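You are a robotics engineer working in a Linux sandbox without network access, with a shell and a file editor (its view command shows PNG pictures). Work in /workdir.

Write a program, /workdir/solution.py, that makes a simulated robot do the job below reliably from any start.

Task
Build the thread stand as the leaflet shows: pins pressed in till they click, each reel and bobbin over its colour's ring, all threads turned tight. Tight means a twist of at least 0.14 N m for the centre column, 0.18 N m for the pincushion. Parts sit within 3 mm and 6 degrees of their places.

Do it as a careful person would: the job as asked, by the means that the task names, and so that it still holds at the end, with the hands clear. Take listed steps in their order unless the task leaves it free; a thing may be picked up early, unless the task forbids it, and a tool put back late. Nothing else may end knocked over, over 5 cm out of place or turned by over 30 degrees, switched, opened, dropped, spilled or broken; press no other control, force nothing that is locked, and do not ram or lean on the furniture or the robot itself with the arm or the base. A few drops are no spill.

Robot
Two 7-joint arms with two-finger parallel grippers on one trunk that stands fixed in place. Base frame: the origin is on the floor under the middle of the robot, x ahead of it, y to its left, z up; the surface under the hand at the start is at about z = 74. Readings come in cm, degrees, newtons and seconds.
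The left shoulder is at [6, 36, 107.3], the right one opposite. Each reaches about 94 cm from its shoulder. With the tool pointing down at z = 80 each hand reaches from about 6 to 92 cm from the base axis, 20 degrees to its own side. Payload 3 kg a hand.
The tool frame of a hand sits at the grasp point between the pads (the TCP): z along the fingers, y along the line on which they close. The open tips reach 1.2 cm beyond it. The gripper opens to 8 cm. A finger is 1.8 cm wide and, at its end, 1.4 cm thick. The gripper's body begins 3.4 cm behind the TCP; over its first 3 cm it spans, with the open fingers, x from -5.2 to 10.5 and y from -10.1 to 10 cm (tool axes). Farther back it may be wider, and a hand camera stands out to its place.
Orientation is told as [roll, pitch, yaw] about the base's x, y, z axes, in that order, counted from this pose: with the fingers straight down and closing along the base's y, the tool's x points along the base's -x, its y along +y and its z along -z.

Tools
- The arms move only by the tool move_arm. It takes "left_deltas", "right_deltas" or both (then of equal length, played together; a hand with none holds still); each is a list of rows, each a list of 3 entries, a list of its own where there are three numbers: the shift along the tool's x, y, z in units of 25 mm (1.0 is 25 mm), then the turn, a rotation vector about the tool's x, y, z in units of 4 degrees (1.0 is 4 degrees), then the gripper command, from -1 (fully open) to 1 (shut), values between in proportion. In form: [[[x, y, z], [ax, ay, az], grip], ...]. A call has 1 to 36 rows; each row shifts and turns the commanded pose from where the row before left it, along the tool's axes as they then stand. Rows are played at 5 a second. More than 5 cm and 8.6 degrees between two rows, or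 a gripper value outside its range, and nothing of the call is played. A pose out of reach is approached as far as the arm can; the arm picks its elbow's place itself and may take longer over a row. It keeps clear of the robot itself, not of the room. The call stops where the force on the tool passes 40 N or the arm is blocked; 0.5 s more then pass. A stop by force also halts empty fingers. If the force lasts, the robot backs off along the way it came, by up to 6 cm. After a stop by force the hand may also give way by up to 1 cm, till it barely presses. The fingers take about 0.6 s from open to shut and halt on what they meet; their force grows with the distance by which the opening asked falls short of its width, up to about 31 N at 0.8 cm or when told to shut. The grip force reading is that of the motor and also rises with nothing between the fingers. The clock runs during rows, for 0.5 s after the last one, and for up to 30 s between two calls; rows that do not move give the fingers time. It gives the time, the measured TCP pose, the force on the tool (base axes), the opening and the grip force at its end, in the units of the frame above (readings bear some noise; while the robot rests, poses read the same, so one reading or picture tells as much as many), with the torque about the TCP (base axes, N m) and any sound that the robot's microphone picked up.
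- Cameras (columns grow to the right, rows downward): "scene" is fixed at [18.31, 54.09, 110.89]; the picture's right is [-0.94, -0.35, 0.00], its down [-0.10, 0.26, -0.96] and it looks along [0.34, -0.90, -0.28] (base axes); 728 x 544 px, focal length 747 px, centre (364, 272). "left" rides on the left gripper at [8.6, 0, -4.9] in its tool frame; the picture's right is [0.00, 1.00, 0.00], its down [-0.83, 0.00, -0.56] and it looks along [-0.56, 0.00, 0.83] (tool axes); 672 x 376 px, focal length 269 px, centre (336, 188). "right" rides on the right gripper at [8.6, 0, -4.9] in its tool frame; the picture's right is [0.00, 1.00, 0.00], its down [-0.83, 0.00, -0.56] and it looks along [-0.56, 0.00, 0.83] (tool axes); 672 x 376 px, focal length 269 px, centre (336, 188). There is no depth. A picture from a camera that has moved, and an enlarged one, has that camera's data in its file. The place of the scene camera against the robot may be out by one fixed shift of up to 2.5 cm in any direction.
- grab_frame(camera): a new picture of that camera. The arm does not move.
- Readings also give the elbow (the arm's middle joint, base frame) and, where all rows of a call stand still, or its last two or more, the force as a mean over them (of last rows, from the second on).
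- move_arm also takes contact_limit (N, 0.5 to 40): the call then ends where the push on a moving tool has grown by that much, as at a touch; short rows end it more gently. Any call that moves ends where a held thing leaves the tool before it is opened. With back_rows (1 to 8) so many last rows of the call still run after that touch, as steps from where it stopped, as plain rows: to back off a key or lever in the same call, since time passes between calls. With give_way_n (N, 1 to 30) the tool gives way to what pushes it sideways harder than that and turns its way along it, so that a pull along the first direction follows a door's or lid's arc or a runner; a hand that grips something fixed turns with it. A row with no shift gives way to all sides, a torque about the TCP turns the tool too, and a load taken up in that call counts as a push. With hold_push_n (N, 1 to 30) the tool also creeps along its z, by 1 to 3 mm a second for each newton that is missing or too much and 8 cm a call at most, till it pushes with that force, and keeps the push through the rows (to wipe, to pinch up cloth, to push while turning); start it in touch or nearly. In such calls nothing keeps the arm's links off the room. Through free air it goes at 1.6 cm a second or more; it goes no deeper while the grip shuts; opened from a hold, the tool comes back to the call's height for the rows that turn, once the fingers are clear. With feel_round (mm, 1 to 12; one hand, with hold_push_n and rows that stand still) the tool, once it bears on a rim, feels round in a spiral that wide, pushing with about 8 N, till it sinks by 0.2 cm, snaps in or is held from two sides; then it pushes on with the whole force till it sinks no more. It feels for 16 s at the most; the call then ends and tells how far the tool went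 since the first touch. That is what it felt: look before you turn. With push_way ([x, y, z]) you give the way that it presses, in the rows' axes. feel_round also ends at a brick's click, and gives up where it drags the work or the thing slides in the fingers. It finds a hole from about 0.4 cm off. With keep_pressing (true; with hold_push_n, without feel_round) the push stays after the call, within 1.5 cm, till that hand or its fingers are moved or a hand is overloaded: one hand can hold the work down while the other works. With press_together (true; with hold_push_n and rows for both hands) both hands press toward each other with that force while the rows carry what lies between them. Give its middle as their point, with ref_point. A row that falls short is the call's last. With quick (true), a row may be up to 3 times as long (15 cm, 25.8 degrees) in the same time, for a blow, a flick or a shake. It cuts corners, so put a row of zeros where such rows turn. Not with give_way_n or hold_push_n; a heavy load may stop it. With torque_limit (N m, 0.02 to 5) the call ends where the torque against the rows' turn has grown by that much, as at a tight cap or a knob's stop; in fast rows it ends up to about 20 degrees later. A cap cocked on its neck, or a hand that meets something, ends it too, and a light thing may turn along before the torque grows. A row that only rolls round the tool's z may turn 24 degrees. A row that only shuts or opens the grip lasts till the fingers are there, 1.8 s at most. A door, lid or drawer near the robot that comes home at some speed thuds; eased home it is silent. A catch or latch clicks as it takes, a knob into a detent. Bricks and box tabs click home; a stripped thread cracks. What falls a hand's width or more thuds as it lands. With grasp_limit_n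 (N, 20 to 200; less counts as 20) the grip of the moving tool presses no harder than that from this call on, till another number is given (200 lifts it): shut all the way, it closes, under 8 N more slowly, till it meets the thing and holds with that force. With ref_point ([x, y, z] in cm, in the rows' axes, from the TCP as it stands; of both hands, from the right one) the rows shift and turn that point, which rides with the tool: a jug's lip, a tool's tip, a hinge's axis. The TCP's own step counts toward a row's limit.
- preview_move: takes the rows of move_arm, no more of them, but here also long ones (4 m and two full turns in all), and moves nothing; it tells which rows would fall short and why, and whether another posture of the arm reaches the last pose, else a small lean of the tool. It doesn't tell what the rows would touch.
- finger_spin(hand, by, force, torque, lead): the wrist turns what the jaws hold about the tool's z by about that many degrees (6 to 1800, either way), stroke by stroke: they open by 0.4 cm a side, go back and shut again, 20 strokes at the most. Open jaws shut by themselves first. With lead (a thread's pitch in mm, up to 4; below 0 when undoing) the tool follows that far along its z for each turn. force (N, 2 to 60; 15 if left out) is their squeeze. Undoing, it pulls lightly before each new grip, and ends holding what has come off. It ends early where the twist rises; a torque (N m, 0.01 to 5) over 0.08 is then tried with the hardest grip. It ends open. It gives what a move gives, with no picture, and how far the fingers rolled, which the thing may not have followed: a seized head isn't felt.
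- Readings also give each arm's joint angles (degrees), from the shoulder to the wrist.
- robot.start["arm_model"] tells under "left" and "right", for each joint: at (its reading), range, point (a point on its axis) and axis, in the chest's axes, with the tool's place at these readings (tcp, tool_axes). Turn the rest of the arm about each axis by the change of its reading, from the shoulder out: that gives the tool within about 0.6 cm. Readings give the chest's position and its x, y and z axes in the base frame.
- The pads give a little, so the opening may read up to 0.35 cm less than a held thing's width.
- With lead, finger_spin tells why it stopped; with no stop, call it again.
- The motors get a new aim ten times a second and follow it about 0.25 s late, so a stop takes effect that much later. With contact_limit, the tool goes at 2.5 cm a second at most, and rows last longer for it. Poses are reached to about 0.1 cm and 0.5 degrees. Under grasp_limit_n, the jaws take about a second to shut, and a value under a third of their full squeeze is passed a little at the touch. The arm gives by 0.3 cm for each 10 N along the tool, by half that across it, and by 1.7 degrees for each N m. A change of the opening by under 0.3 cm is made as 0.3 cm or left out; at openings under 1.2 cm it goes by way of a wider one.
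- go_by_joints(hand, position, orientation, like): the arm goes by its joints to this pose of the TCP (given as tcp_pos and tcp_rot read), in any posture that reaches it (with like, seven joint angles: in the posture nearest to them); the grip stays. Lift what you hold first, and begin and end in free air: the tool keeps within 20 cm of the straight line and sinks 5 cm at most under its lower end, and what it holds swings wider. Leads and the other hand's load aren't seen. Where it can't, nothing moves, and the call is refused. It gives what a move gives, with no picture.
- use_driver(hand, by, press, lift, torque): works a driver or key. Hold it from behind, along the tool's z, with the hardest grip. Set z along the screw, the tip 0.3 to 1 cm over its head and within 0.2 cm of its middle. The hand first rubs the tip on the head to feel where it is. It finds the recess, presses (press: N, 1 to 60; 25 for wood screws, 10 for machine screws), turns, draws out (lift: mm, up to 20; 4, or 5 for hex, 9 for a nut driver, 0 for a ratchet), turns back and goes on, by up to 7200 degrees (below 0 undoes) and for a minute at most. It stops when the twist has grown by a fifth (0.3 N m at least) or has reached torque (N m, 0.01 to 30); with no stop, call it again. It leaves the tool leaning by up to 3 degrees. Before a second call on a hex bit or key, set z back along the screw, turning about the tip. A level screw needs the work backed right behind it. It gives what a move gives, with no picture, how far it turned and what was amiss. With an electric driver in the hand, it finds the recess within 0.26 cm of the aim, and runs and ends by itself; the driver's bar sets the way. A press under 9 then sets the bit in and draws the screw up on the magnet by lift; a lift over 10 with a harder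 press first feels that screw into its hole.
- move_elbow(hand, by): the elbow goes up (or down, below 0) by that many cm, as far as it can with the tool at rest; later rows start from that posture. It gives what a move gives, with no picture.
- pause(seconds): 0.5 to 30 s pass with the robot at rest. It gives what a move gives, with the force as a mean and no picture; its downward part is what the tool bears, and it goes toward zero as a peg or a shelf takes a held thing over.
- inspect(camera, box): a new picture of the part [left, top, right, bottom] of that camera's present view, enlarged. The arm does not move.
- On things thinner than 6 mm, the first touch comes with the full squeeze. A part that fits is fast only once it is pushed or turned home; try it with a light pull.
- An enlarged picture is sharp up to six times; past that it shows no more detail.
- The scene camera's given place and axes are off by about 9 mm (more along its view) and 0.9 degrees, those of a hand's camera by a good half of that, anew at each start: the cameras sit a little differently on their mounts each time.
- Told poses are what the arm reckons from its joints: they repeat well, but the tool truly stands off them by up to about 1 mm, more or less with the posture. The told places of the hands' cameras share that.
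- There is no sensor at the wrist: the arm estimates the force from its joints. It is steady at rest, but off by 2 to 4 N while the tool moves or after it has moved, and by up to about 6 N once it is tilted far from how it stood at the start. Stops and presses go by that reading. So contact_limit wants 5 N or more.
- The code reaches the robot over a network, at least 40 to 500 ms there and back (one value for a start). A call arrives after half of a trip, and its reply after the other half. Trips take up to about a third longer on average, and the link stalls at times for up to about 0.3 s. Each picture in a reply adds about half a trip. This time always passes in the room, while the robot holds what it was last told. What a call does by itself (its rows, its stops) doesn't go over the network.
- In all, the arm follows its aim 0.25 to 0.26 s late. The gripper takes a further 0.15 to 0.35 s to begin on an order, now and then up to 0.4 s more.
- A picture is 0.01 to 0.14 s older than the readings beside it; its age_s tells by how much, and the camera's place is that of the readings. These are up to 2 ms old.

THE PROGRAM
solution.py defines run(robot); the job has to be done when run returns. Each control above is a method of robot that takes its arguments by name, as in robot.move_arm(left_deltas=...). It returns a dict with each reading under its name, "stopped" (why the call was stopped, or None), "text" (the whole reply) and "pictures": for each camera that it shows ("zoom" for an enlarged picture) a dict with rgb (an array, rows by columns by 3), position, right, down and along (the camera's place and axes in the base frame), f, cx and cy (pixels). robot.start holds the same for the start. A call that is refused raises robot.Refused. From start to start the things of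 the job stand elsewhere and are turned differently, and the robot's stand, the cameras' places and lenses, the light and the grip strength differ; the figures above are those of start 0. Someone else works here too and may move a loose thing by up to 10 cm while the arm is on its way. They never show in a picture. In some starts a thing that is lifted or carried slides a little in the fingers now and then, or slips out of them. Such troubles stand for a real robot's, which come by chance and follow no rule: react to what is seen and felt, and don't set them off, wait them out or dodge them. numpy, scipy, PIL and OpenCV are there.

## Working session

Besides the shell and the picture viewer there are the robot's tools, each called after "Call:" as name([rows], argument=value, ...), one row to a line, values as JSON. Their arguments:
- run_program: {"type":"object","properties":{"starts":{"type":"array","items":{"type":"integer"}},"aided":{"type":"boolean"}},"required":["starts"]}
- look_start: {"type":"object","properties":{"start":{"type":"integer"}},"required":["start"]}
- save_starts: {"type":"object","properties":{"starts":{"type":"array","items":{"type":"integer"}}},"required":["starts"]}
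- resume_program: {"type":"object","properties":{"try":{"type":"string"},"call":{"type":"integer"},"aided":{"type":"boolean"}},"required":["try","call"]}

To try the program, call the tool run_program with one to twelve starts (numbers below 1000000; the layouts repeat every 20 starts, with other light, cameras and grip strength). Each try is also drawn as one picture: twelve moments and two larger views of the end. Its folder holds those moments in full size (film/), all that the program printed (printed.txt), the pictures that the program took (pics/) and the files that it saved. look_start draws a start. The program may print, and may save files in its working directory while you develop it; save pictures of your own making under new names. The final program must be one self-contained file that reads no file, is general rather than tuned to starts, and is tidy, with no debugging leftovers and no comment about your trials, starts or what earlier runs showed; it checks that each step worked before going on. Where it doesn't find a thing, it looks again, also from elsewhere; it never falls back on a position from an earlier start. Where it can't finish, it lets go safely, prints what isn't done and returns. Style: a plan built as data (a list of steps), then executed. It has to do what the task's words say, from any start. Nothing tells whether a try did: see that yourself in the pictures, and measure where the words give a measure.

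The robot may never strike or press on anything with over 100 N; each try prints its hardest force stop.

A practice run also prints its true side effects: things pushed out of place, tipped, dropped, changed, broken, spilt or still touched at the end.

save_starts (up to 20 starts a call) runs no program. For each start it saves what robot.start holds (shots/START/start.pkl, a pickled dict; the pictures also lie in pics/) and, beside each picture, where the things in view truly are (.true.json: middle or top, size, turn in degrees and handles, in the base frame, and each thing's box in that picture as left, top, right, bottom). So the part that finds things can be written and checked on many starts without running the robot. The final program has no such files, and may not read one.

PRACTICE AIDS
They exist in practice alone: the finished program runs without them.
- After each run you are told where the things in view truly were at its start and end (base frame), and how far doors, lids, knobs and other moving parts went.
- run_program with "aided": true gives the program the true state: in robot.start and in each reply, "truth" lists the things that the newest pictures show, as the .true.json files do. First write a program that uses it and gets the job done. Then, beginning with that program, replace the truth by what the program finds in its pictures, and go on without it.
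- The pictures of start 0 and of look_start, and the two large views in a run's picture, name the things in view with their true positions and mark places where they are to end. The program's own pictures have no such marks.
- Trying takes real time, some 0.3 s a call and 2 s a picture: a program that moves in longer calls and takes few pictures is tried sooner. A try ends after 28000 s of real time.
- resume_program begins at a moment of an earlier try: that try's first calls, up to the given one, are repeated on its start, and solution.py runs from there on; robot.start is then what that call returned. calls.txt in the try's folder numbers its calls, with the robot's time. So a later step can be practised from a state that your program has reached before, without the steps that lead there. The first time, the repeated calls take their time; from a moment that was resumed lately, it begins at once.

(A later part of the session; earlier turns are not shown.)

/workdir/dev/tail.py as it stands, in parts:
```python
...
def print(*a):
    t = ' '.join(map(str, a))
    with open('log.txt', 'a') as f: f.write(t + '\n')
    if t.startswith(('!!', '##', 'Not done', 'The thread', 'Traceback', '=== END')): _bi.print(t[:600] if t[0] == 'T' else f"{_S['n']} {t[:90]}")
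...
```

Call:
run_program(starts=[133,134,135,136,137,138])

```text
start 133: the program ran to its end; ended at 1049 s after 309 calls; force stops 0; side effects: none; picture: runs/052_start133/film.png
truly, at the start (base frame, cm): stand base middle [61.0, -26.5, 75.8], turned -90.0 degrees; red reel middle [48.5, -17.6, 76.1], turned 157.0 degrees; red bobbin middle [74.4, -12.6, 74.6], turned 106.0 degrees; yellow reel middle [47.2, -1.4, 76.1], turned -69.0 degrees; yellow bobbin middle [58.1, -11.5, 74.6], turned 153.0 degrees; blue reel middle [51.0, 6.9, 76.1], turned -131.0 degrees; blue bobbin middle [48.1, -32.0, 74.6], turned -84.0 degrees; green reel middle [74.9, -6.8, 76.1], turned -65.0 degrees; green bobbin middle [69.8, -13.3, 74.6], turned 43.0 degrees; thimble middle [58.3, -53.3, 75.1], turned 92.0 degrees; button dish middle [64.6, -44.4, 74.9], turned 69.0 degrees; reel pin middle [64.5, 3.5, 78.4], turned 90.0 degrees; reel pin middle [64.5, -1.5, 78.4], turned 90.0 degrees; reel pin middle [64.5, -6.5, 78.4], turned 90.0 degrees; reel pin middle [64.5, -11.5, 78.4], turned 90.0 degrees; centre column middle [51.1, -44.3, 75.6], turned -90.0 degrees
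truly, at the end (base frame, cm): stand base middle [61.0, -26.5, 75.8], turned -90.0 degrees; red reel middle [57.4, -20.3, 78.6], turned 157.0 degrees; red bobbin middle [57.4, -20.3, 81.3], turned 117.0 degrees; yellow reel middle [64.6, -20.3, 78.6], turned -69.0 degrees; yellow bobbin middle [64.6, -20.3, 81.3], turned -137.0 degrees; blue reel middle [64.6, -32.7, 78.6], turned -131.0 degrees; blue bobbin middle [64.7, -32.7, 81.3], turned -85.0 degrees; green reel middle [57.5, -32.7, 78.6], turned -65.0 degrees; green bobbin middle [57.4, -32.7, 81.3], turned 52.0 degrees; thimble middle [56.3, -26.5, 77.3], turned 82.0 degrees; button dish middle [61.0, -26.4, 85.6], turned 76.0 degrees; reel pin middle [57.4, -20.3, 79.0], turned 91.0 degrees; reel pin middle [64.6, -20.3, 79.0], turned 89.0 degrees; reel pin middle [64.6, -32.7, 79.0], turned 91.0 degrees; reel pin middle [57.4, -32.7, 79.0], turned 90.0 degrees; centre column middle [61.0, -26.5, 81.3], turned 91.0 degrees
The thread stand is built.

start 134: the program ran to its end; ended at 1045 s after 291 calls; force stops 0; side effects: none; picture: runs/052_start134/film.png
truly, at the start (base frame, cm): stand base middle [68.3, -27.1, 75.8], turned -104.0 degrees; red reel middle [84.4, -27.8, 76.1], turned 159.0 degrees; red bobbin middle [86.7, -14.0, 74.6], turned 121.0 degrees; yellow reel middle [69.4, -0.1, 76.1], turned -161.0 degrees; yellow bobbin middle [71.2, -41.9, 74.6], turned -1.0 degrees; blue reel middle [80.6, -20.9, 76.1], turned 177.0 degrees; blue bobbin middle [61.0, 2.5, 74.6], turned 45.0 degrees; green reel middle [79.1, 5.9, 76.1], turned -106.0 degrees; green bobbin middle [55.7, -11.1, 74.6], turned 127.0 degrees; thimble middle [54.0, -19.0, 75.1], turned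 138.0 degrees; button dish middle [71.2, -50.9, 74.9], turned -94.0 degrees; reel pin middle [74.5, 3.5, 78.4], turned 90.0 degrees; reel pin middle [74.5, -1.5, 78.4], turned 90.0 degrees; reel pin middle [74.5, -6.5, 78.4], turned 90.0 degrees; reel pin middle [74.5, -11.5, 78.4], turned 90.0 degrees; centre column middle [84.0, -36.7, 75.6], turned 51.0 degrees
truly, at the end (base frame, cm): stand base middle [68.2, -27.1, 75.8], turned -104.0 degrees; red reel middle [66.2, -20.1, 78.6], turned 125.0 degrees; red bobbin middle [66.3, -20.2, 81.3], turned 14.0 degrees; yellow reel middle [73.2, -21.9, 78.6], turned -165.0 degrees; blue reel middle [70.2, -34.0, 78.6], turned 162.0 degrees; blue bobbin middle [70.2, -34.0, 81.3], turned 51.0 degrees; green reel middle [63.2, -32.1, 78.6], turned -51.0 degrees; green bobbin middle [63.2, -32.3, 81.3], turned 122.0 degrees; thimble middle [63.7, -25.9, 77.3], turned -179.0 degrees; button dish middle [68.3, -27.1, 85.6], turned -99.0 degrees; reel pin middle [66.3, -20.2, 79.0], turned 83.0 degrees; reel pin middle [73.3, -21.9, 79.0], turned 85.0 degrees; reel pin middle [70.2, -34.0, 79.0], turned 94.0 degrees; reel pin middle [63.2, -32.2, 79.0], turned 97.0 degrees; centre column middle [68.2, -27.1, 81.3], turned -113.0 degrees; pincushion middle [68.2, -27.1, 87.7], turned 148.0 degrees
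The thread stand is built.

start 135: the program ran to its end; ended at 1019 s after 286 calls; force stops 0; side effects: none; picture: runs/052_start135/film.png
truly, at the start (base frame, cm): stand base middle [58.7, -29.3, 75.8], turned 174.0 degrees; red reel middle [48.4, -12.1, 76.1], turned -85.0 degrees; red bobbin middle [44.2, -25.0, 74.6], turned 48.0 degrees; yellow reel middle [47.9, -3.1, 76.1], turned 114.0 degrees; yellow bobbin middle [42.1, -6.7, 74.6], turned -173.0 degrees; blue reel middle [68.6, -16.7, 76.1], turned 123.0 degrees; blue bobbin middle [42.8, -12.8, 74.6], turned -99.0 degrees; green reel middle [65.9, -3.2, 76.1], turned 27.0 degrees; green bobbin middle [56.2, -51.9, 74.6], turned -108.0 degrees; thimble middle [62.9, -40.6, 75.1], turned 22.0 degrees; button dish middle [69.7, -53.0, 74.9], turned 81.0 degrees; reel pin middle [59.5, -1.5, 78.4], turned 90.0 degrees; reel pin middle [59.5, -6.5, 78.4], turned 90.0 degrees; reel pin middle [59.5, -11.5, 78.4], turned 90.0 degrees; reel pin middle [59.5, -16.5, 78.4], turned 90.0 degrees; centre column middle [43.6, -39.7, 75.6], turned 102.0 degrees
truly, at the end (base frame, cm): stand base middle [58.6, -29.3, 75.8], turned 174.0 degrees; red reel middle [65.2, -26.3, 78.6], turned -81.0 degrees; red bobbin middle [65.2, -26.3, 81.3], turned 72.0 degrees; yellow reel middle [64.5, -33.4, 78.6], turned 118.0 degrees; yellow bobbin middle [64.4, -33.5, 81.3], turned -164.0 degrees; blue reel middle [52.1, -32.2, 78.6], turned 147.0 degrees; blue bobbin middle [52.2, -32.2, 81.3], turned -94.0 degrees; green reel middle [52.8, -25.1, 78.6], turned 32.0 degrees; green bobbin middle [52.8, -25.0, 81.3], turned -110.0 degrees; thimble middle [59.2, -24.6, 77.3], turned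 -164.0 degrees; button dish middle [58.6, -29.2, 85.6], turned 78.0 degrees; reel pin middle [65.2, -26.3, 79.0], turned 93.0 degrees; reel pin middle [64.4, -33.5, 79.0], turned 96.0 degrees; reel pin middle [52.1, -32.2, 79.0], turned 148.0 degrees; reel pin middle [52.8, -25.1, 79.0], turned 84.0 degrees; centre column middle [58.6, -29.3, 81.3], turned -61.0 degrees
The thread stand is built.

start 136: the program ran to its end; ended at 1024 s after 305 calls; force stops 0; side effects: none; picture: runs/052_start136/film.png
truly, at the start (base frame, cm): stand base middle [53.4, -26.7, 75.8], turned -93.0 degrees; red reel middle [70.8, -35.8, 76.1], turned 41.0 degrees; red bobbin middle [52.0, -13.6, 74.6], turned 66.0 degrees; yellow reel middle [52.2, -2.0, 76.1], turned 52.0 degrees; yellow bobbin middle [65.8, -26.1, 74.6], turned -102.0 degrees; blue reel middle [70.0, -2.5, 76.1], turned -140.0 degrees; blue bobbin middle [38.9, -43.8, 74.6], turned -178.0 degrees; green reel middle [44.3, -10.6, 76.1], turned 35.0 degrees; green bobbin middle [52.1, -48.0, 74.6], turned 169.0 degrees; thimble middle [69.7, -48.1, 75.1], turned 7.0 degrees; button dish middle [60.5, -45.5, 74.9], turned 88.0 degrees; reel pin middle [59.5, 3.5, 78.4], turned 90.0 degrees; reel pin middle [59.5, -1.5, 78.4], turned 90.0 degrees; reel pin middle [59.5, -6.5, 78.4], turned 90.0 degrees; reel pin middle [59.5, -11.5, 78.4], turned 90.0 degrees; centre column middle [47.9, -51.6, 75.6], turned 166.0 degrees
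truly, at the end (base frame, cm): stand base middle [53.4, -26.7, 75.8], turned -93.0 degrees; red reel middle [50.2, -20.4, 78.6], turned 78.0 degrees; red bobbin middle [50.1, -20.4, 81.3], turned 104.0 degrees; yellow reel middle [57.3, -20.8, 78.6], turned 49.0 degrees; yellow bobbin middle [57.4, -20.7, 81.3], turned -176.0 degrees; blue reel middle [56.6, -33.1, 78.6], turned -143.0 degrees; blue bobbin middle [56.8, -33.1, 81.3], turned 180.0 degrees; green reel middle [49.5, -32.8, 78.6], turned 42.0 degrees; green bobbin middle [49.5, -32.8, 81.3], turned -153.0 degrees; thimble middle [48.8, -26.5, 77.3], turned 84.0 degrees; button dish middle [53.5, -26.7, 85.6], turned 83.0 degrees; reel pin middle [50.1, -20.4, 79.0], turned 89.0 degrees; reel pin middle [57.3, -20.7, 79.0], turned 85.0 degrees; reel pin middle [56.7, -33.1, 79.0], turned 88.0 degrees; reel pin middle [49.5, -32.8, 79.0], turned 85.0 degrees; centre column middle [53.4, -26.7, 81.3], turned -129.0 degrees
The thread stand is built.

start 137: the program ran to its end; ended at 1022 s after 294 calls; force stops 0; side effects: none; picture: runs/052_start137/film.png
truly, at the start (base frame, cm): stand base middle [55.0, -25.8, 75.8], turned -91.0 degrees; red reel middle [76.3, 6.0, 76.1], turned 34.0 degrees; red bobbin middle [68.0, -40.6, 74.6], turned 21.0 degrees; yellow reel middle [70.5, 1.6, 76.1], turned 96.0 degrees; yellow bobbin middle [49.9, -2.8, 74.6], turned -119.0 degrees; blue reel middle [43.9, 4.2, 76.1], turned 131.0 degrees; blue bobbin middle [42.5, -20.9, 74.6], turned 27.0 degrees; green reel middle [67.9, -16.7, 76.1], turned 32.0 degrees; green bobbin middle [43.8, -12.5, 74.6], turned -131.0 degrees; thimble middle [40.6, -27.9, 75.1], turned -100.0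 degrees; button dish middle [57.0, -50.5, 74.9], turned 172.0 degrees; reel pin middle [59.5, 3.5, 78.4], turned 90.0 degrees; reel pin middle [59.5, -1.5, 78.4], turned 90.0 degrees; reel pin middle [59.5, -6.5, 78.4], turned 90.0 degrees; reel pin middle [59.5, -11.5, 78.4], turned 90.0 degrees; centre column middle [47.6, -39.1, 75.6], turned 147.0 degrees
truly, at the end (base frame, cm): stand base middle [55.0, -25.8, 75.8], turned -91.0 degrees; red reel middle [51.6, -19.6, 78.6], turned -77.0 degrees; red bobbin middle [51.6, -19.5, 81.3], turned 39.0 degrees; yellow reel middle [58.7, -19.6, 78.6], turned 95.0 degrees; yellow bobbin middle [58.7, -19.6, 81.3], turned -114.0 degrees; blue reel middle [58.6, -32.1, 78.6], turned 130.0 degrees; blue bobbin middle [58.5, -32.1, 81.3], turned 26.0 degrees; green reel middle [51.3, -31.9, 78.6], turned 61.0 degrees; green bobbin middle [51.3, -32.0, 81.3], turned -133.0 degrees; thimble middle [50.3, -25.8, 77.3], turned -103.0 degrees; button dish middle [55.1, -25.8, 85.6], turned 168.0 degrees; reel pin middle [51.5, -19.5, 79.0], turned 90.0 degrees; reel pin middle [58.5, -32.0, 79.0], turned 90.0 degrees; reel pin middle [51.3, -31.9, 79.0], turned 88.0 degrees; centre column middle [55.0, -25.8, 81.3], turned -98.0 degrees; pincushion middle [55.0, -25.8, 87.7], turned 78.0 degrees
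The thread stand is built.

start 138: the program ran to its end; ended at 1115 s after 291 calls; force stops 0; side effects: none; picture: runs/052_start138/film.png
truly, at the start (base frame, cm): stand base middle [54.1, -19.6, 75.8], turned -87.0 degrees; red reel middle [48.8, -1.7, 76.1], turned -18.0 degrees; red bobbin middle [52.7, -48.8, 74.6], turned -23.0 degrees; yellow reel middle [66.6, 8.0, 76.1], turned 76.0 degrees; yellow bobbin middle [63.9, -11.0, 74.6], turned -172.0 degrees; blue reel middle [54.7, 3.8, 76.1], turned -91.0 degrees; blue bobbin middle [70.3, -19.1, 74.6], turned 46.0 degrees; green reel middle [43.0, 8.5, 76.1], turned 157.0 degrees; green bobbin middle [41.9, -30.3, 74.6], turned 60.0 degrees; thimble middle [65.7, -18.9, 75.1], turned 149.0 degrees; button dish middle [58.7, -39.0, 74.9], turned -63.0 degrees; reel pin middle [59.5, 8.5, 78.4], turned 90.0 degrees; reel pin middle [59.5, 3.5, 78.4], turned 90.0 degrees; reel pin middle [59.5, -1.5, 78.4], turned 90.0 degrees; reel pin middle [59.5, -6.5, 78.4], turned 90.0 degrees; centre column middle [70.4, -31.4, 75.6], turned -117.0 degrees
truly, at the end (base frame, cm): stand base middle [54.1, -19.6, 75.8], turned -87.0 degrees; red reel middle [50.2, -13.5, 78.6], turned -5.0 degrees; red bobbin middle [50.2, -13.6, 81.3], turned -20.0 degrees; yellow reel middle [57.4, -13.2, 78.6], turned 78.0 degrees; yellow bobbin middle [57.4, -13.2, 81.3], turned -136.0 degrees; blue reel middle [58.0, -25.6, 78.6], turned -88.0 degrees; blue bobbin middle [58.0, -25.6, 81.3], turned 29.0 degrees; green reel middle [50.9, -26.0, 78.6], turned 160.0 degrees; green bobbin middle [50.8, -26.0, 81.3], turned 33.0 degrees; thimble middle [49.4, -19.8, 77.3], turned 130.0 degrees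; button dish middle [54.0, -19.6, 85.6], turned -61.0 degrees; reel pin middle [50.2, -13.6, 79.0], turned 94.0 degrees; reel pin middle [58.0, -25.6, 79.0], turned 93.0 degrees; reel pin middle [50.8, -26.0, 79.0], turned 91.0 degrees; centre column middle [54.1, -19.6, 81.3], turned -95.0 degrees; pincushion middle [54.1, -19.6, 87.7], turned -22.0 degrees
The thread stand is built.
```

```bash
cd /workdir && md5sum solution.py old/final_v2.py && wc -l solution.py && ls runs | tail -10
```

```text
277a5957010b63fffb7c1a2d35adce2c  solution.py
277a5957010b63fffb7c1a2d35adce2c  old/final_v2.py
2051 solution.py
051_start111
051_start113
051_start114
051_start116
052_start133
052_start134
052_start135
052_start136
052_start137
052_start138
```

Call:
run_program(starts=[139,140,141,142,143,144])

```text
start 139: the program ran to its end; ended at 1110 s after 324 calls; force stops 0; side effects: none; picture: runs/053_start139/film.png
truly, at the start (base frame, cm): stand base middle [46.0, -21.5, 75.8], turned -90.0 degrees; red reel middle [35.6, -40.2, 76.1], turned -103.0 degrees; red bobbin middle [31.8, -15.3, 74.6], turned -158.0 degrees; yellow reel middle [38.0, -6.3, 76.1], turned -68.0 degrees; yellow bobbin middle [32.3, -21.9, 74.6], turned -143.0 degrees; blue reel middle [44.0, -1.1, 76.1], turned 119.0 degrees; blue bobbin middle [32.8, -45.4, 74.6], turned 31.0 degrees; green reel middle [57.8, 2.7, 76.1], turned 129.0 degrees; green bobbin middle [40.3, -34.2, 74.6], turned -5.0 degrees; thimble middle [57.7, -32.4, 75.1], turned -148.0 degrees; button dish middle [51.6, -44.3, 74.9], turned -142.0 degrees; reel pin middle [49.5, 8.5, 78.4], turned 90.0 degrees; reel pin middle [49.5, 3.5, 78.4], turned 90.0 degrees; reel pin middle [49.5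, -1.5, 78.4], turned 90.0 degrees; reel pin middle [49.5, -6.5, 78.4], turned 90.0 degrees; centre column middle [61.7, -13.3, 75.6], turned 48.0 degrees
truly, at the end (base frame, cm): stand base middle [46.0, -21.5, 75.8], turned -90.0 degrees; red reel middle [42.3, -15.3, 78.6], turned 37.0 degrees; red bobbin middle [42.4, -15.3, 81.3], turned -158.0 degrees; yellow reel middle [49.6, -15.3, 78.6], turned -57.0 degrees; yellow bobbin middle [49.6, -15.3, 81.3], turned -112.0 degrees; blue reel middle [49.6, -27.7, 78.6], turned 120.0 degrees; blue bobbin middle [49.6, -27.7, 81.3], turned 30.0 degrees; green reel middle [42.3, -27.8, 78.6], turned 128.0 degrees; green bobbin middle [42.4, -27.7, 81.3], turned -14.0 degrees; thimble middle [41.2, -21.6, 77.3], turned 157.0 degrees; button dish middle [46.0, -21.5, 85.6], turned -141.0 degrees; reel pin middle [42.4, -15.3, 79.0], turned 90.0 degrees; reel pin middle [49.6, -27.7, 79.0], turned 91.0 degrees; reel pin middle [42.4, -27.7, 79.0], turned 89.0 degrees; centre column middle [46.0, -21.5, 81.3], turned -68.0 degrees; pincushion middle [46.0, -21.5, 87.7], turned 161.0 degrees
The thread stand is built.

start 140: the program ran to its end; ended at 1273 s after 358 calls; force stops 0; side effects: none; picture: runs/053_start140/film.png
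truly, at the start (base frame, cm): stand base middle [46.0, -26.5, 75.8], turned -90.0 degrees; red reel middle [36.3, -7.9, 76.1], turned 138.0 degrees; red bobbin middle [42.3, -3.5, 74.6], turned 121.0 degrees; yellow reel middle [53.7, -13.3, 76.1], turned 90.0 degrees; yellow bobbin middle [42.2, -11.5, 74.6], turned 82.0 degrees; blue reel middle [60.7, 9.6, 76.1], turned 173.0 degrees; blue bobbin middle [33.8, -33.5, 74.6], turned 58.0 degrees; green reel middle [35.8, 0.4, 76.1], turned -91.0 degrees; green bobbin middle [44.7, -39.9, 74.6], turned 132.0 degrees; thimble middle [43.3, -57.0, 75.1], turned 34.0 degrees; button dish middle [48.6, -48.4, 74.9], turned 3.0 degrees; reel pin middle [49.5, 3.5, 78.4], turned 90.0 degrees; reel pin middle [49.5, -1.5, 78.4], turned 90.0 degrees; reel pin middle [49.5, -6.5, 78.4], turned 90.0 degrees; reel pin middle [49.5, -11.5, 78.4], turned 90.0 degrees; centre column middle [36.0, -40.5, 75.6], turned -46.0 degrees
truly, at the end (base frame, cm): stand base middle [46.0, -26.5, 75.8], turned -90.0 degrees; red reel middle [42.5, -20.2, 78.6], turned 139.0 degrees; red bobbin middle [42.4, -20.2, 81.3], turned 122.0 degrees; yellow reel middle [49.7, -20.2, 78.6], turned 99.0 degrees; yellow bobbin middle [49.7, -20.3, 81.3], turned 152.0 degrees; blue reel middle [49.6, -32.7, 78.6], turned -178.0 degrees; blue bobbin middle [49.6, -32.6, 81.3], turned 77.0 degrees; green reel middle [42.4, -32.7, 78.6], turned -92.0 degrees; green bobbin middle [42.4, -32.6, 81.3], turned 175.0 degrees; thimble middle [41.4, -26.5, 77.3], turned 65.0 degrees; button dish middle [46.0, -26.4, 85.6], turned -5.0 degrees; reel pin middle [42.4, -20.2, 79.0], turned 90.0 degrees; reel pin middle [49.6, -20.3, 79.0], turned 90.0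 degrees; reel pin middle [49.6, -32.7, 79.0], turned 90.0 degrees; reel pin middle [42.4, -32.7, 79.0], turned 59.0 degrees; centre column middle [46.0, -26.5, 81.3], turned -61.0 degrees
the blue bobbin slipped out of the fingers
The thread stand is built.

start 141: the program ran to its end; ended at 1099 s after 327 calls; force stops 0; side effects: none; picture: runs/053_start141/film.png
truly, at the start (base frame, cm): stand base middle [66.1, -25.9, 75.8], turned 31.0 degrees; red reel middle [82.9, 1.7, 76.1], turned -90.0 degrees; red bobbin middle [56.0, -44.9, 74.6], turned -18.0 degrees; yellow reel middle [54.8, 1.4, 76.1], turned 85.0 degrees; yellow bobbin middle [50.9, -11.5, 74.6], turned -3.0 degrees; blue reel middle [47.2, -6.0, 76.1], turned 7.0 degrees; blue bobbin middle [59.7, -10.9, 74.6], turned 132.0 degrees; green reel middle [69.2, 0.9, 76.1], turned -146.0 degrees; green bobbin middle [50.0, -34.7, 74.6], turned -175.0 degrees; thimble middle [59.4, -54.4, 75.1], turned 23.0 degrees; button dish middle [65.5, -44.5, 74.9], turned 90.0 degrees; reel pin middle [64.5, 3.5, 78.4], turned 90.0 degrees; reel pin middle [64.5, -1.5, 78.4], turned 90.0 degrees; reel pin middle [64.5, -6.5, 78.4], turned 90.0 degrees; reel pin middle [64.5, -11.5, 78.4], turned 90.0 degrees; centre column middle [47.7, -47.3, 75.6], turned 57.0 degrees
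truly, at the end (base frame, cm): stand base middle [66.1, -25.9, 75.8], turned 30.0 degrees; red reel middle [62.5, -32.1, 78.6], turned 21.0 degrees; red bobbin middle [62.6, -32.1, 81.3], turned -17.0 degrees; yellow reel middle [58.9, -25.8, 78.6], turned 84.0 degrees; yellow bobbin middle [58.9, -25.9, 81.3], turned -3.0 degrees; blue reel middle [69.7, -19.6, 78.6], turned 7.0 degrees; blue bobbin middle [69.7, -19.6, 81.3], turned 152.0 degrees; green reel middle [73.3, -25.8, 78.6], turned -145.0 degrees; green bobbin middle [73.4, -25.8, 81.3], turned -174.0 degrees; thimble middle [68.5, -29.9, 77.3], turned 63.0 degrees; button dish middle [66.1, -25.9, 85.6], turned 99.0 degrees; reel pin middle [62.6, -32.1, 79.0], turned 91.0 degrees; reel pin middle [58.9, -25.9, 79.0], turned 74.0 degrees; reel pin middle [69.6, -19.6, 79.0], turned 89.0 degrees; reel pin middle [73.3, -25.8, 79.0], turned 59.0 degrees; centre column middle [66.1, -25.9, 81.3], turned -84.0 degrees
the pin for the yellow ring slipped out of the fingers
not in the expected place: yellow reel
The thread stand is built.

start 142: the program ran to its end; ended at 1147 s after 350 calls; force stops 0; side effects: none; picture: runs/053_start142/film.png
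truly, at the start (base frame, cm): stand base middle [44.3, -20.1, 75.8], turned -84.0 degrees; red reel middle [58.9, 2.9, 76.1], turned -19.0 degrees; red bobbin middle [57.1, -26.3, 74.6], turned 80.0 degrees; yellow reel middle [33.0, -8.7, 76.1], turned -17.0 degrees; yellow bobbin middle [60.9, 10.7, 74.6], turned -75.0 degrees; blue reel middle [44.3, 9.5, 76.1], turned -57.0 degrees; blue bobbin middle [31.3, -13.9, 74.6], turned 12.0 degrees; green reel middle [44.0, -5.6, 76.1], turned 77.0 degrees; green bobbin middle [44.3, -0.1, 74.6], turned -6.0 degrees; thimble middle [62.9, -18.3, 75.1], turned -23.0 degrees; button dish middle [57.8, -43.4, 74.9], turned -105.0 degrees; reel pin middle [49.5, 8.5, 78.4], turned 90.0 degrees; reel pin middle [49.5, 3.5, 78.4], turned 90.0 degrees; reel pin middle [49.5, -1.5, 78.4], turned 90.0 degrees; reel pin middle [49.5, -6.5, 78.4], turned 90.0 degrees; centre column middle [43.2, -45.8, 75.6], turned -11.0 degrees
truly, at the end (base frame, cm): stand base middle [44.2, -20.1, 75.8], turned -84.0 degrees; red reel middle [40.1, -14.3, 78.6], turned -24.0 degrees; red bobbin middle [40.0, -14.3, 81.3], turned 95.0 degrees; yellow reel middle [47.2, -13.5, 78.6], turned -1.0 degrees; yellow bobbin middle [47.1, -13.5, 81.3], turned -49.0 degrees; blue reel middle [48.5, -25.9, 78.6], turned -60.0 degrees; blue bobbin middle [48.5, -25.9, 81.3], turned 29.0 degrees; green reel middle [41.4, -26.7, 78.6], turned 62.0 degrees; green bobbin middle [41.3, -26.7, 81.3], turned 9.0 degrees; thimble middle [39.5, -20.6, 77.3], turned -26.0 degrees; button dish middle [44.2, -20.2, 85.6], turned -89.0 degrees; reel pin middle [48.5, -25.9, 79.0], turned 76.0 degrees; reel pin middle [41.3, -26.7, 79.0], turned 87.0 degrees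; centre column middle [44.2, -20.1, 81.3], turned -80.0 degrees; pincushion middle [44.2, -20.1, 87.7], turned 33.0 degrees; iron handle middle [45.0, 44.2, 83.1], turned -90.0 degrees
the pin for the yellow ring slipped out of the fingers
the button dish has shifted in the fingers
not in the expected place: button dish
The thread stand is built.

start 143: the program ran to its end; ended at 1040 s after 313 calls; force stops 0; side effects: none; picture: runs/053_start143/film.png
truly, at the start (base frame, cm): stand base middle [66.2, -29.0, 75.8], turned 160.0 degrees; red reel middle [54.2, 0.4, 76.1], turned 13.0 degrees; red bobbin middle [50.0, -16.1, 74.6], turned -89.0 degrees; yellow reel middle [70.8, 6.2, 76.1], turned -172.0 degrees; yellow bobbin middle [58.2, -6.3, 74.6], turned -121.0 degrees; blue reel middle [48.4, -1.0, 76.1], turned 29.0 degrees; blue bobbin middle [57.9, -14.8, 74.6], turned 146.0 degrees; green reel middle [44.9, -22.5, 76.1], turned 7.0 degrees; green bobbin middle [51.0, -30.9, 74.6], turned 27.0 degrees; thimble middle [70.8, -45.2, 75.1], turned -140.0 degrees; button dish middle [59.2, -46.6, 74.9], turned -180.0 degrees; reel pin middle [64.5, -1.5, 78.4], turned 90.0 degrees; reel pin middle [64.5, -6.5, 78.4], turned 90.0 degrees; reel pin middle [64.5, -11.5, 78.4], turned 90.0 degrees; reel pin middle [64.5, -16.5, 78.4], turned 90.0 degrees; centre column middle [55.2, -59.2, 75.6], turned 11.0 degrees
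truly, at the end (base frame, cm): stand base middle [66.2, -29.0, 75.8], turned 161.0 degrees; red reel middle [73.3, -27.7, 78.6], turned 14.0 degrees; red bobbin middle [73.3, -27.7, 81.3], turned -88.0 degrees; yellow reel middle [70.9, -34.5, 78.6], turned 168.0 degrees; yellow bobbin middle [70.9, -34.4, 81.3], turned -131.0 degrees; blue reel middle [59.1, -30.3, 78.6], turned 38.0 degrees; blue bobbin middle [59.2, -30.3, 81.3], turned 125.0 degrees; green reel middle [61.5, -23.4, 78.6], turned 7.0 degrees; green bobbin middle [61.6, -23.5, 81.3], turned 68.0 degrees; thimble middle [67.8, -24.6, 77.3], turned 1.0 degrees; button dish middle [66.2, -28.9, 85.6], turned -175.0 degrees; reel pin middle [73.3, -27.7, 79.0], turned 92.0 degrees; reel pin middle [70.8, -34.4, 79.0], turned 90.0 degrees; reel pin middle [59.2, -30.3, 79.0], turned 133.0 degrees; reel pin middle [61.6, -23.5, 79.0], turned 109.0 degrees; centre column middle [66.2, -29.0, 81.3], turned -116.0 degrees
the base is not where it was
The thread stand is built.

start 144: the program ran to its end; ended at 1253 s after 376 calls; force stops 0; side effects: none; picture: runs/053_start144/film.png
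truly, at the start (base frame, cm): stand base middle [62.0, -21.8, 75.8], turned -91.0 degrees; red reel middle [76.9, -17.7, 76.1], turned 176.0 degrees; red bobbin middle [60.1, -47.1, 74.6], turned -33.0 degrees; yellow reel middle [51.6, 3.8, 76.1], turned -59.0 degrees; yellow bobbin middle [44.7, -21.0, 74.6], turned -29.0 degrees; blue reel middle [51.0, -12.5, 76.1], turned -58.0 degrees; blue bobbin middle [51.0, -41.7, 74.6], turned 120.0 degrees; green reel middle [75.0, -12.1, 76.1], turned 118.0 degrees; green bobbin middle [49.3, -20.5, 74.6], turned 56.0 degrees; thimble middle [51.2, -33.0, 75.1], turned -64.0 degrees; button dish middle [71.6, -44.7, 74.9], turned 91.0 degrees; reel pin middle [64.5, 8.5, 78.4], turned 90.0 degrees; reel pin middle [64.5, 3.5, 78.4], turned 90.0 degrees; reel pin middle [64.5, -1.5, 78.4], turned 90.0 degrees; reel pin middle [64.5, -6.5, 78.4], turned 90.0 degrees; centre column middle [51.6, -6.6, 75.6], turned -6.0 degrees
truly, at the end (base frame, cm): stand base middle [61.9, -21.8, 75.8], turned -91.0 degrees; red reel middle [58.5, -15.6, 78.6], turned -161.0 degrees; red bobbin middle [58.5, -15.6, 81.3], turned -44.0 degrees; yellow reel middle [65.7, -15.7, 78.6], turned -48.0 degrees; blue reel middle [65.3, -28.1, 78.6], turned -68.0 degrees; blue bobbin middle [65.4, -28.1, 81.3], turned 119.0 degrees; green reel middle [58.3, -28.0, 78.6], turned 138.0 degrees; green bobbin middle [58.2, -28.0, 81.3], turned 64.0 degrees; thimble middle [57.2, -21.8, 77.3], turned -55.0 degrees; button dish middle [61.9, -21.9, 85.6], turned 85.0 degrees; reel pin middle [65.4, -28.1, 79.0], turned 90.0 degrees; reel pin middle [58.2, -28.0, 79.0], turned 100.0 degrees; centre column middle [61.9, -21.8, 81.3], turned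 -103.0 degrees; pincushion middle [61.9, -21.8, 87.7], turned -13.0 degrees; handle nut middle [60.0, 49.9, 86.7], turned -90.0 degrees; iron handle middle [60.0, 44.2, 83.1], turned -90.0 degrees
the centre column slipped out of the fingers
the centre column slipped out of the fingers
not in the expected place: yellow reel
The thread stand is built.
```

```bash
cd /workdir && cat dev/ends.py; python dev/ends.py 053 0.6; ls runs/053_start144/pics | tail -8; ls runs/052_start134/pics | tail -8; for s in 139 140 141 142 143 144; do echo == $s; cat runs/053_start$s/printed.txt; done
```

```text
import sys,glob
from PIL import Image, ImageDraw
runs=sorted(glob.glob(f'/workdir/runs/{sys.argv[1]}*')); ims=[]
for r in runs:
    im=Image.open(r+'/film.png').convert('RGB'); w,h=im.size
    c=im.crop((0,int(h*float(sys.argv[2]) if len(sys.argv)>2 else 0),w,h)); c=c.resize((1000,int(c.height*1000/w)),Image.LANCZOS); ImageDraw.Draw(c).text((4,4),r.split('/')[-1],fill='red'); ims.append(c)
G=Image.new('RGB',(2000,ims[0].height*((len(ims)+1)//2)))
for i,m in enumerate(ims): G.paste(m,(i%2*1000,i//2*m.height))
G.save('/workdir/pics/a.png'); print(im.size,G.size)
(1280, 1000) (2000, 936)
403_zoom.json
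403_zoom.png
415_zoom.json
415_zoom.png
417_zoom.json
417_zoom.png
419_zoom.json
419_zoom.png
313_zoom.json
313_zoom.png
323_zoom.json
323_zoom.png
325_zoom.json
325_zoom.png
327_zoom.json
327_zoom.png
== 139
The thread stand is built.
== 140
the blue bobbin slipped out of the fingers
The thread stand is built.
== 141
the pin for the yellow ring slipped out of the fingers
not in the expected place: yellow reel
The thread stand is built.
== 142
the pin for the yellow ring slipped out of the fingers
the button dish has shifted in the fingers
not in the expected place: button dish
The thread stand is built.
== 143
the base is not where it was
The thread stand is built.
== 144
the centre column slipped out of the fingers
the centre column slipped out of the fingers
not in the expected place: yellow reel
The thread stand is built.
```

View /workdir/pics/a.png

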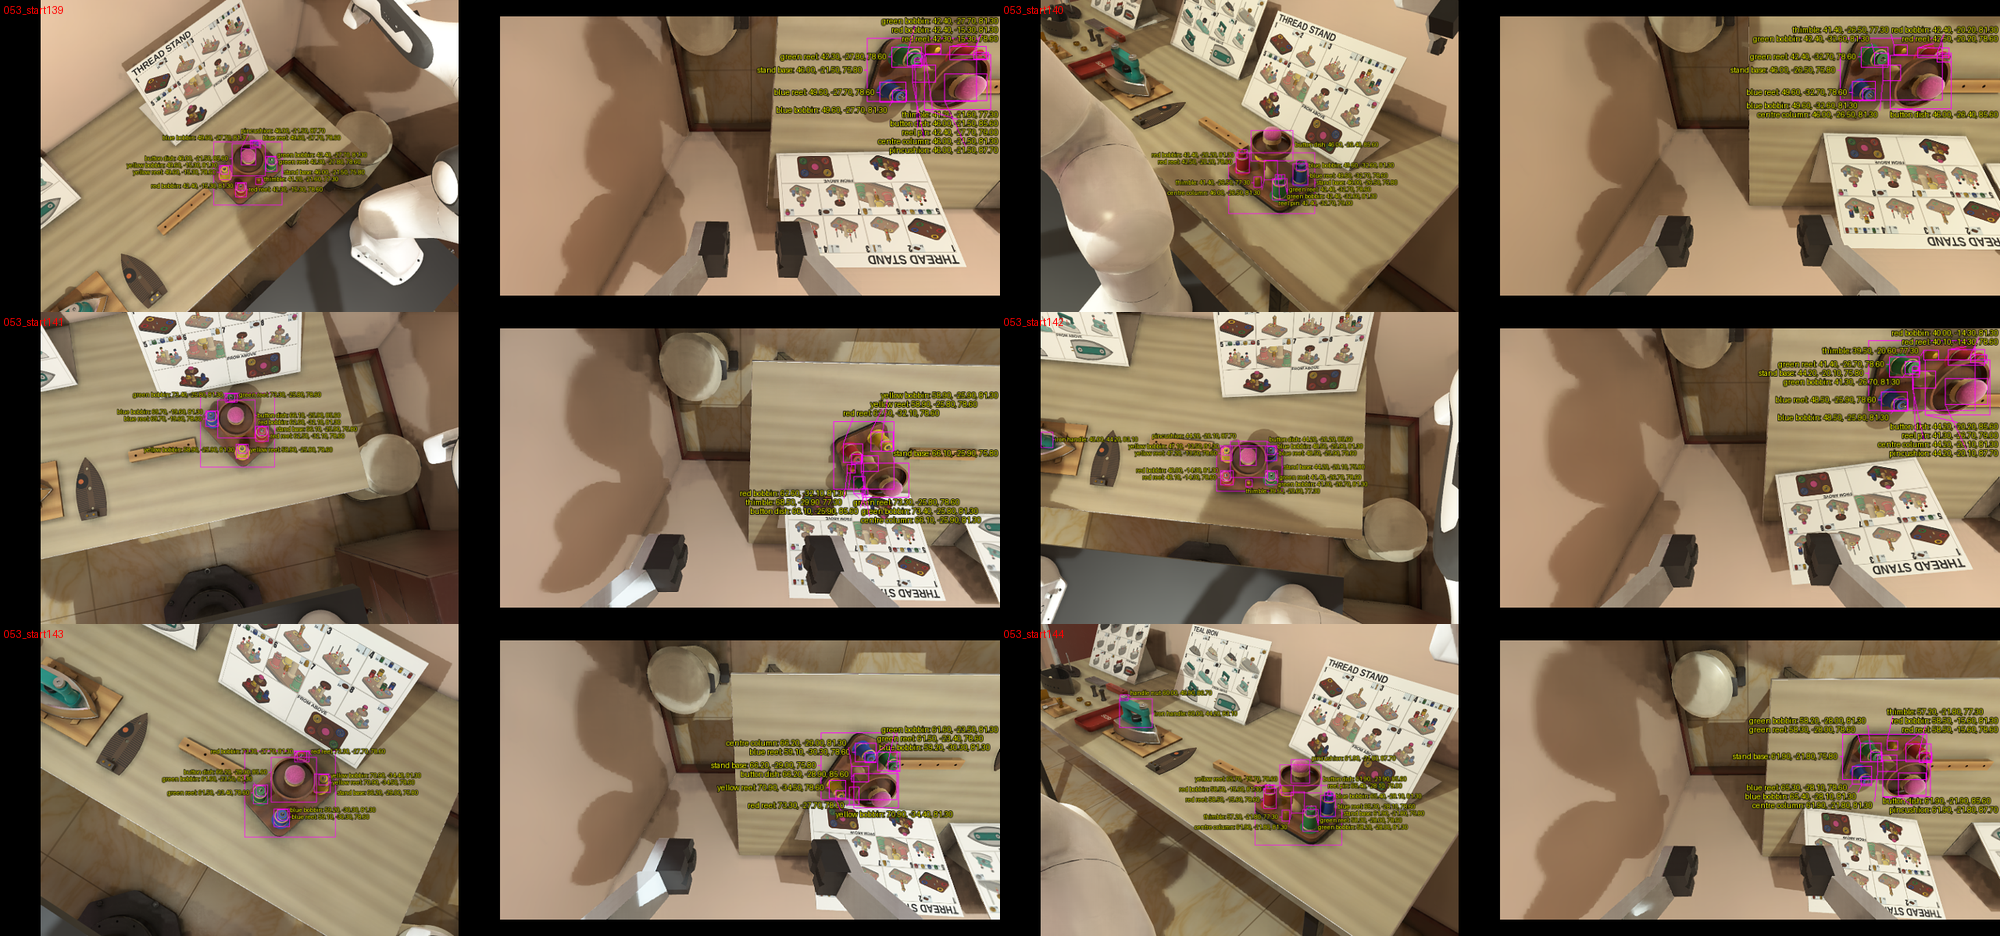

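```bash
cd /workdir && python - <<'E'
from PIL import Image, ImageDraw
import glob
rows=[]
for r in ['052_start134','053_start144']:
    fs=sorted(glob.glob(f'runs/{r}/pics/*_zoom.png'))[-3:]
    ims=[]
    for f in fs:
        im=Image.open(f).convert('RGB'); im=im.resize((660,int(im.height*660/im.width)),Image.LANCZOS); ImageDraw.Draw(im).text((4,4),f,fill='red'); ims.append(im)
    rows.append(ims)
H=max(i.height for r in rows for i in r)
G=Image.new('RGB',(1980,2*H))
for j,r in enumerate(rows):
    for i,m in enumerate(r): G.paste(m,(i*660,j*H))
G.save('pics/b.png'); print(G.size)
E
python dev/ends.py 052 0.6; head -c 600 runs/053_start144/calls.txt; grep -c . runs/053_start144/calls.txt
```

```text
(1980, 738)
(1280, 1000) (2000, 936)
1 1.2 s move_arm
2 2.7 s move_arm
3 8.6 s move_arm
4 11.6 s move_arm
5 11.8 s grab_frame
6 16.1 s move_arm
7 16.3 s grab_frame
8 27.2 s move_arm
9 27.4 s grab_frame
10 31.1 s move_arm
11 31.3 s grab_frame
12 35.0 s move_arm
13 35.2 s grab_frame
14 38.4 s move_arm
15 38.5 s grab_frame
16 42.3 s move_arm
17 42.4 s grab_frame
18 46.4 s move_arm
19 46.5 s grab_frame
20 50.7 s move_arm
21 50.8 s inspect
22 55.0 s move_arm
23 55.1 s inspect
24 59.3 s move_arm
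25 59.5 s inspect
26 95.2 s move_arm
27 103.1 s move_arm
28 104.4 s move_arm
29 104.5 s inspect
30 108.7 s move_arm
31 108.8 s inspect
32 113.376
```

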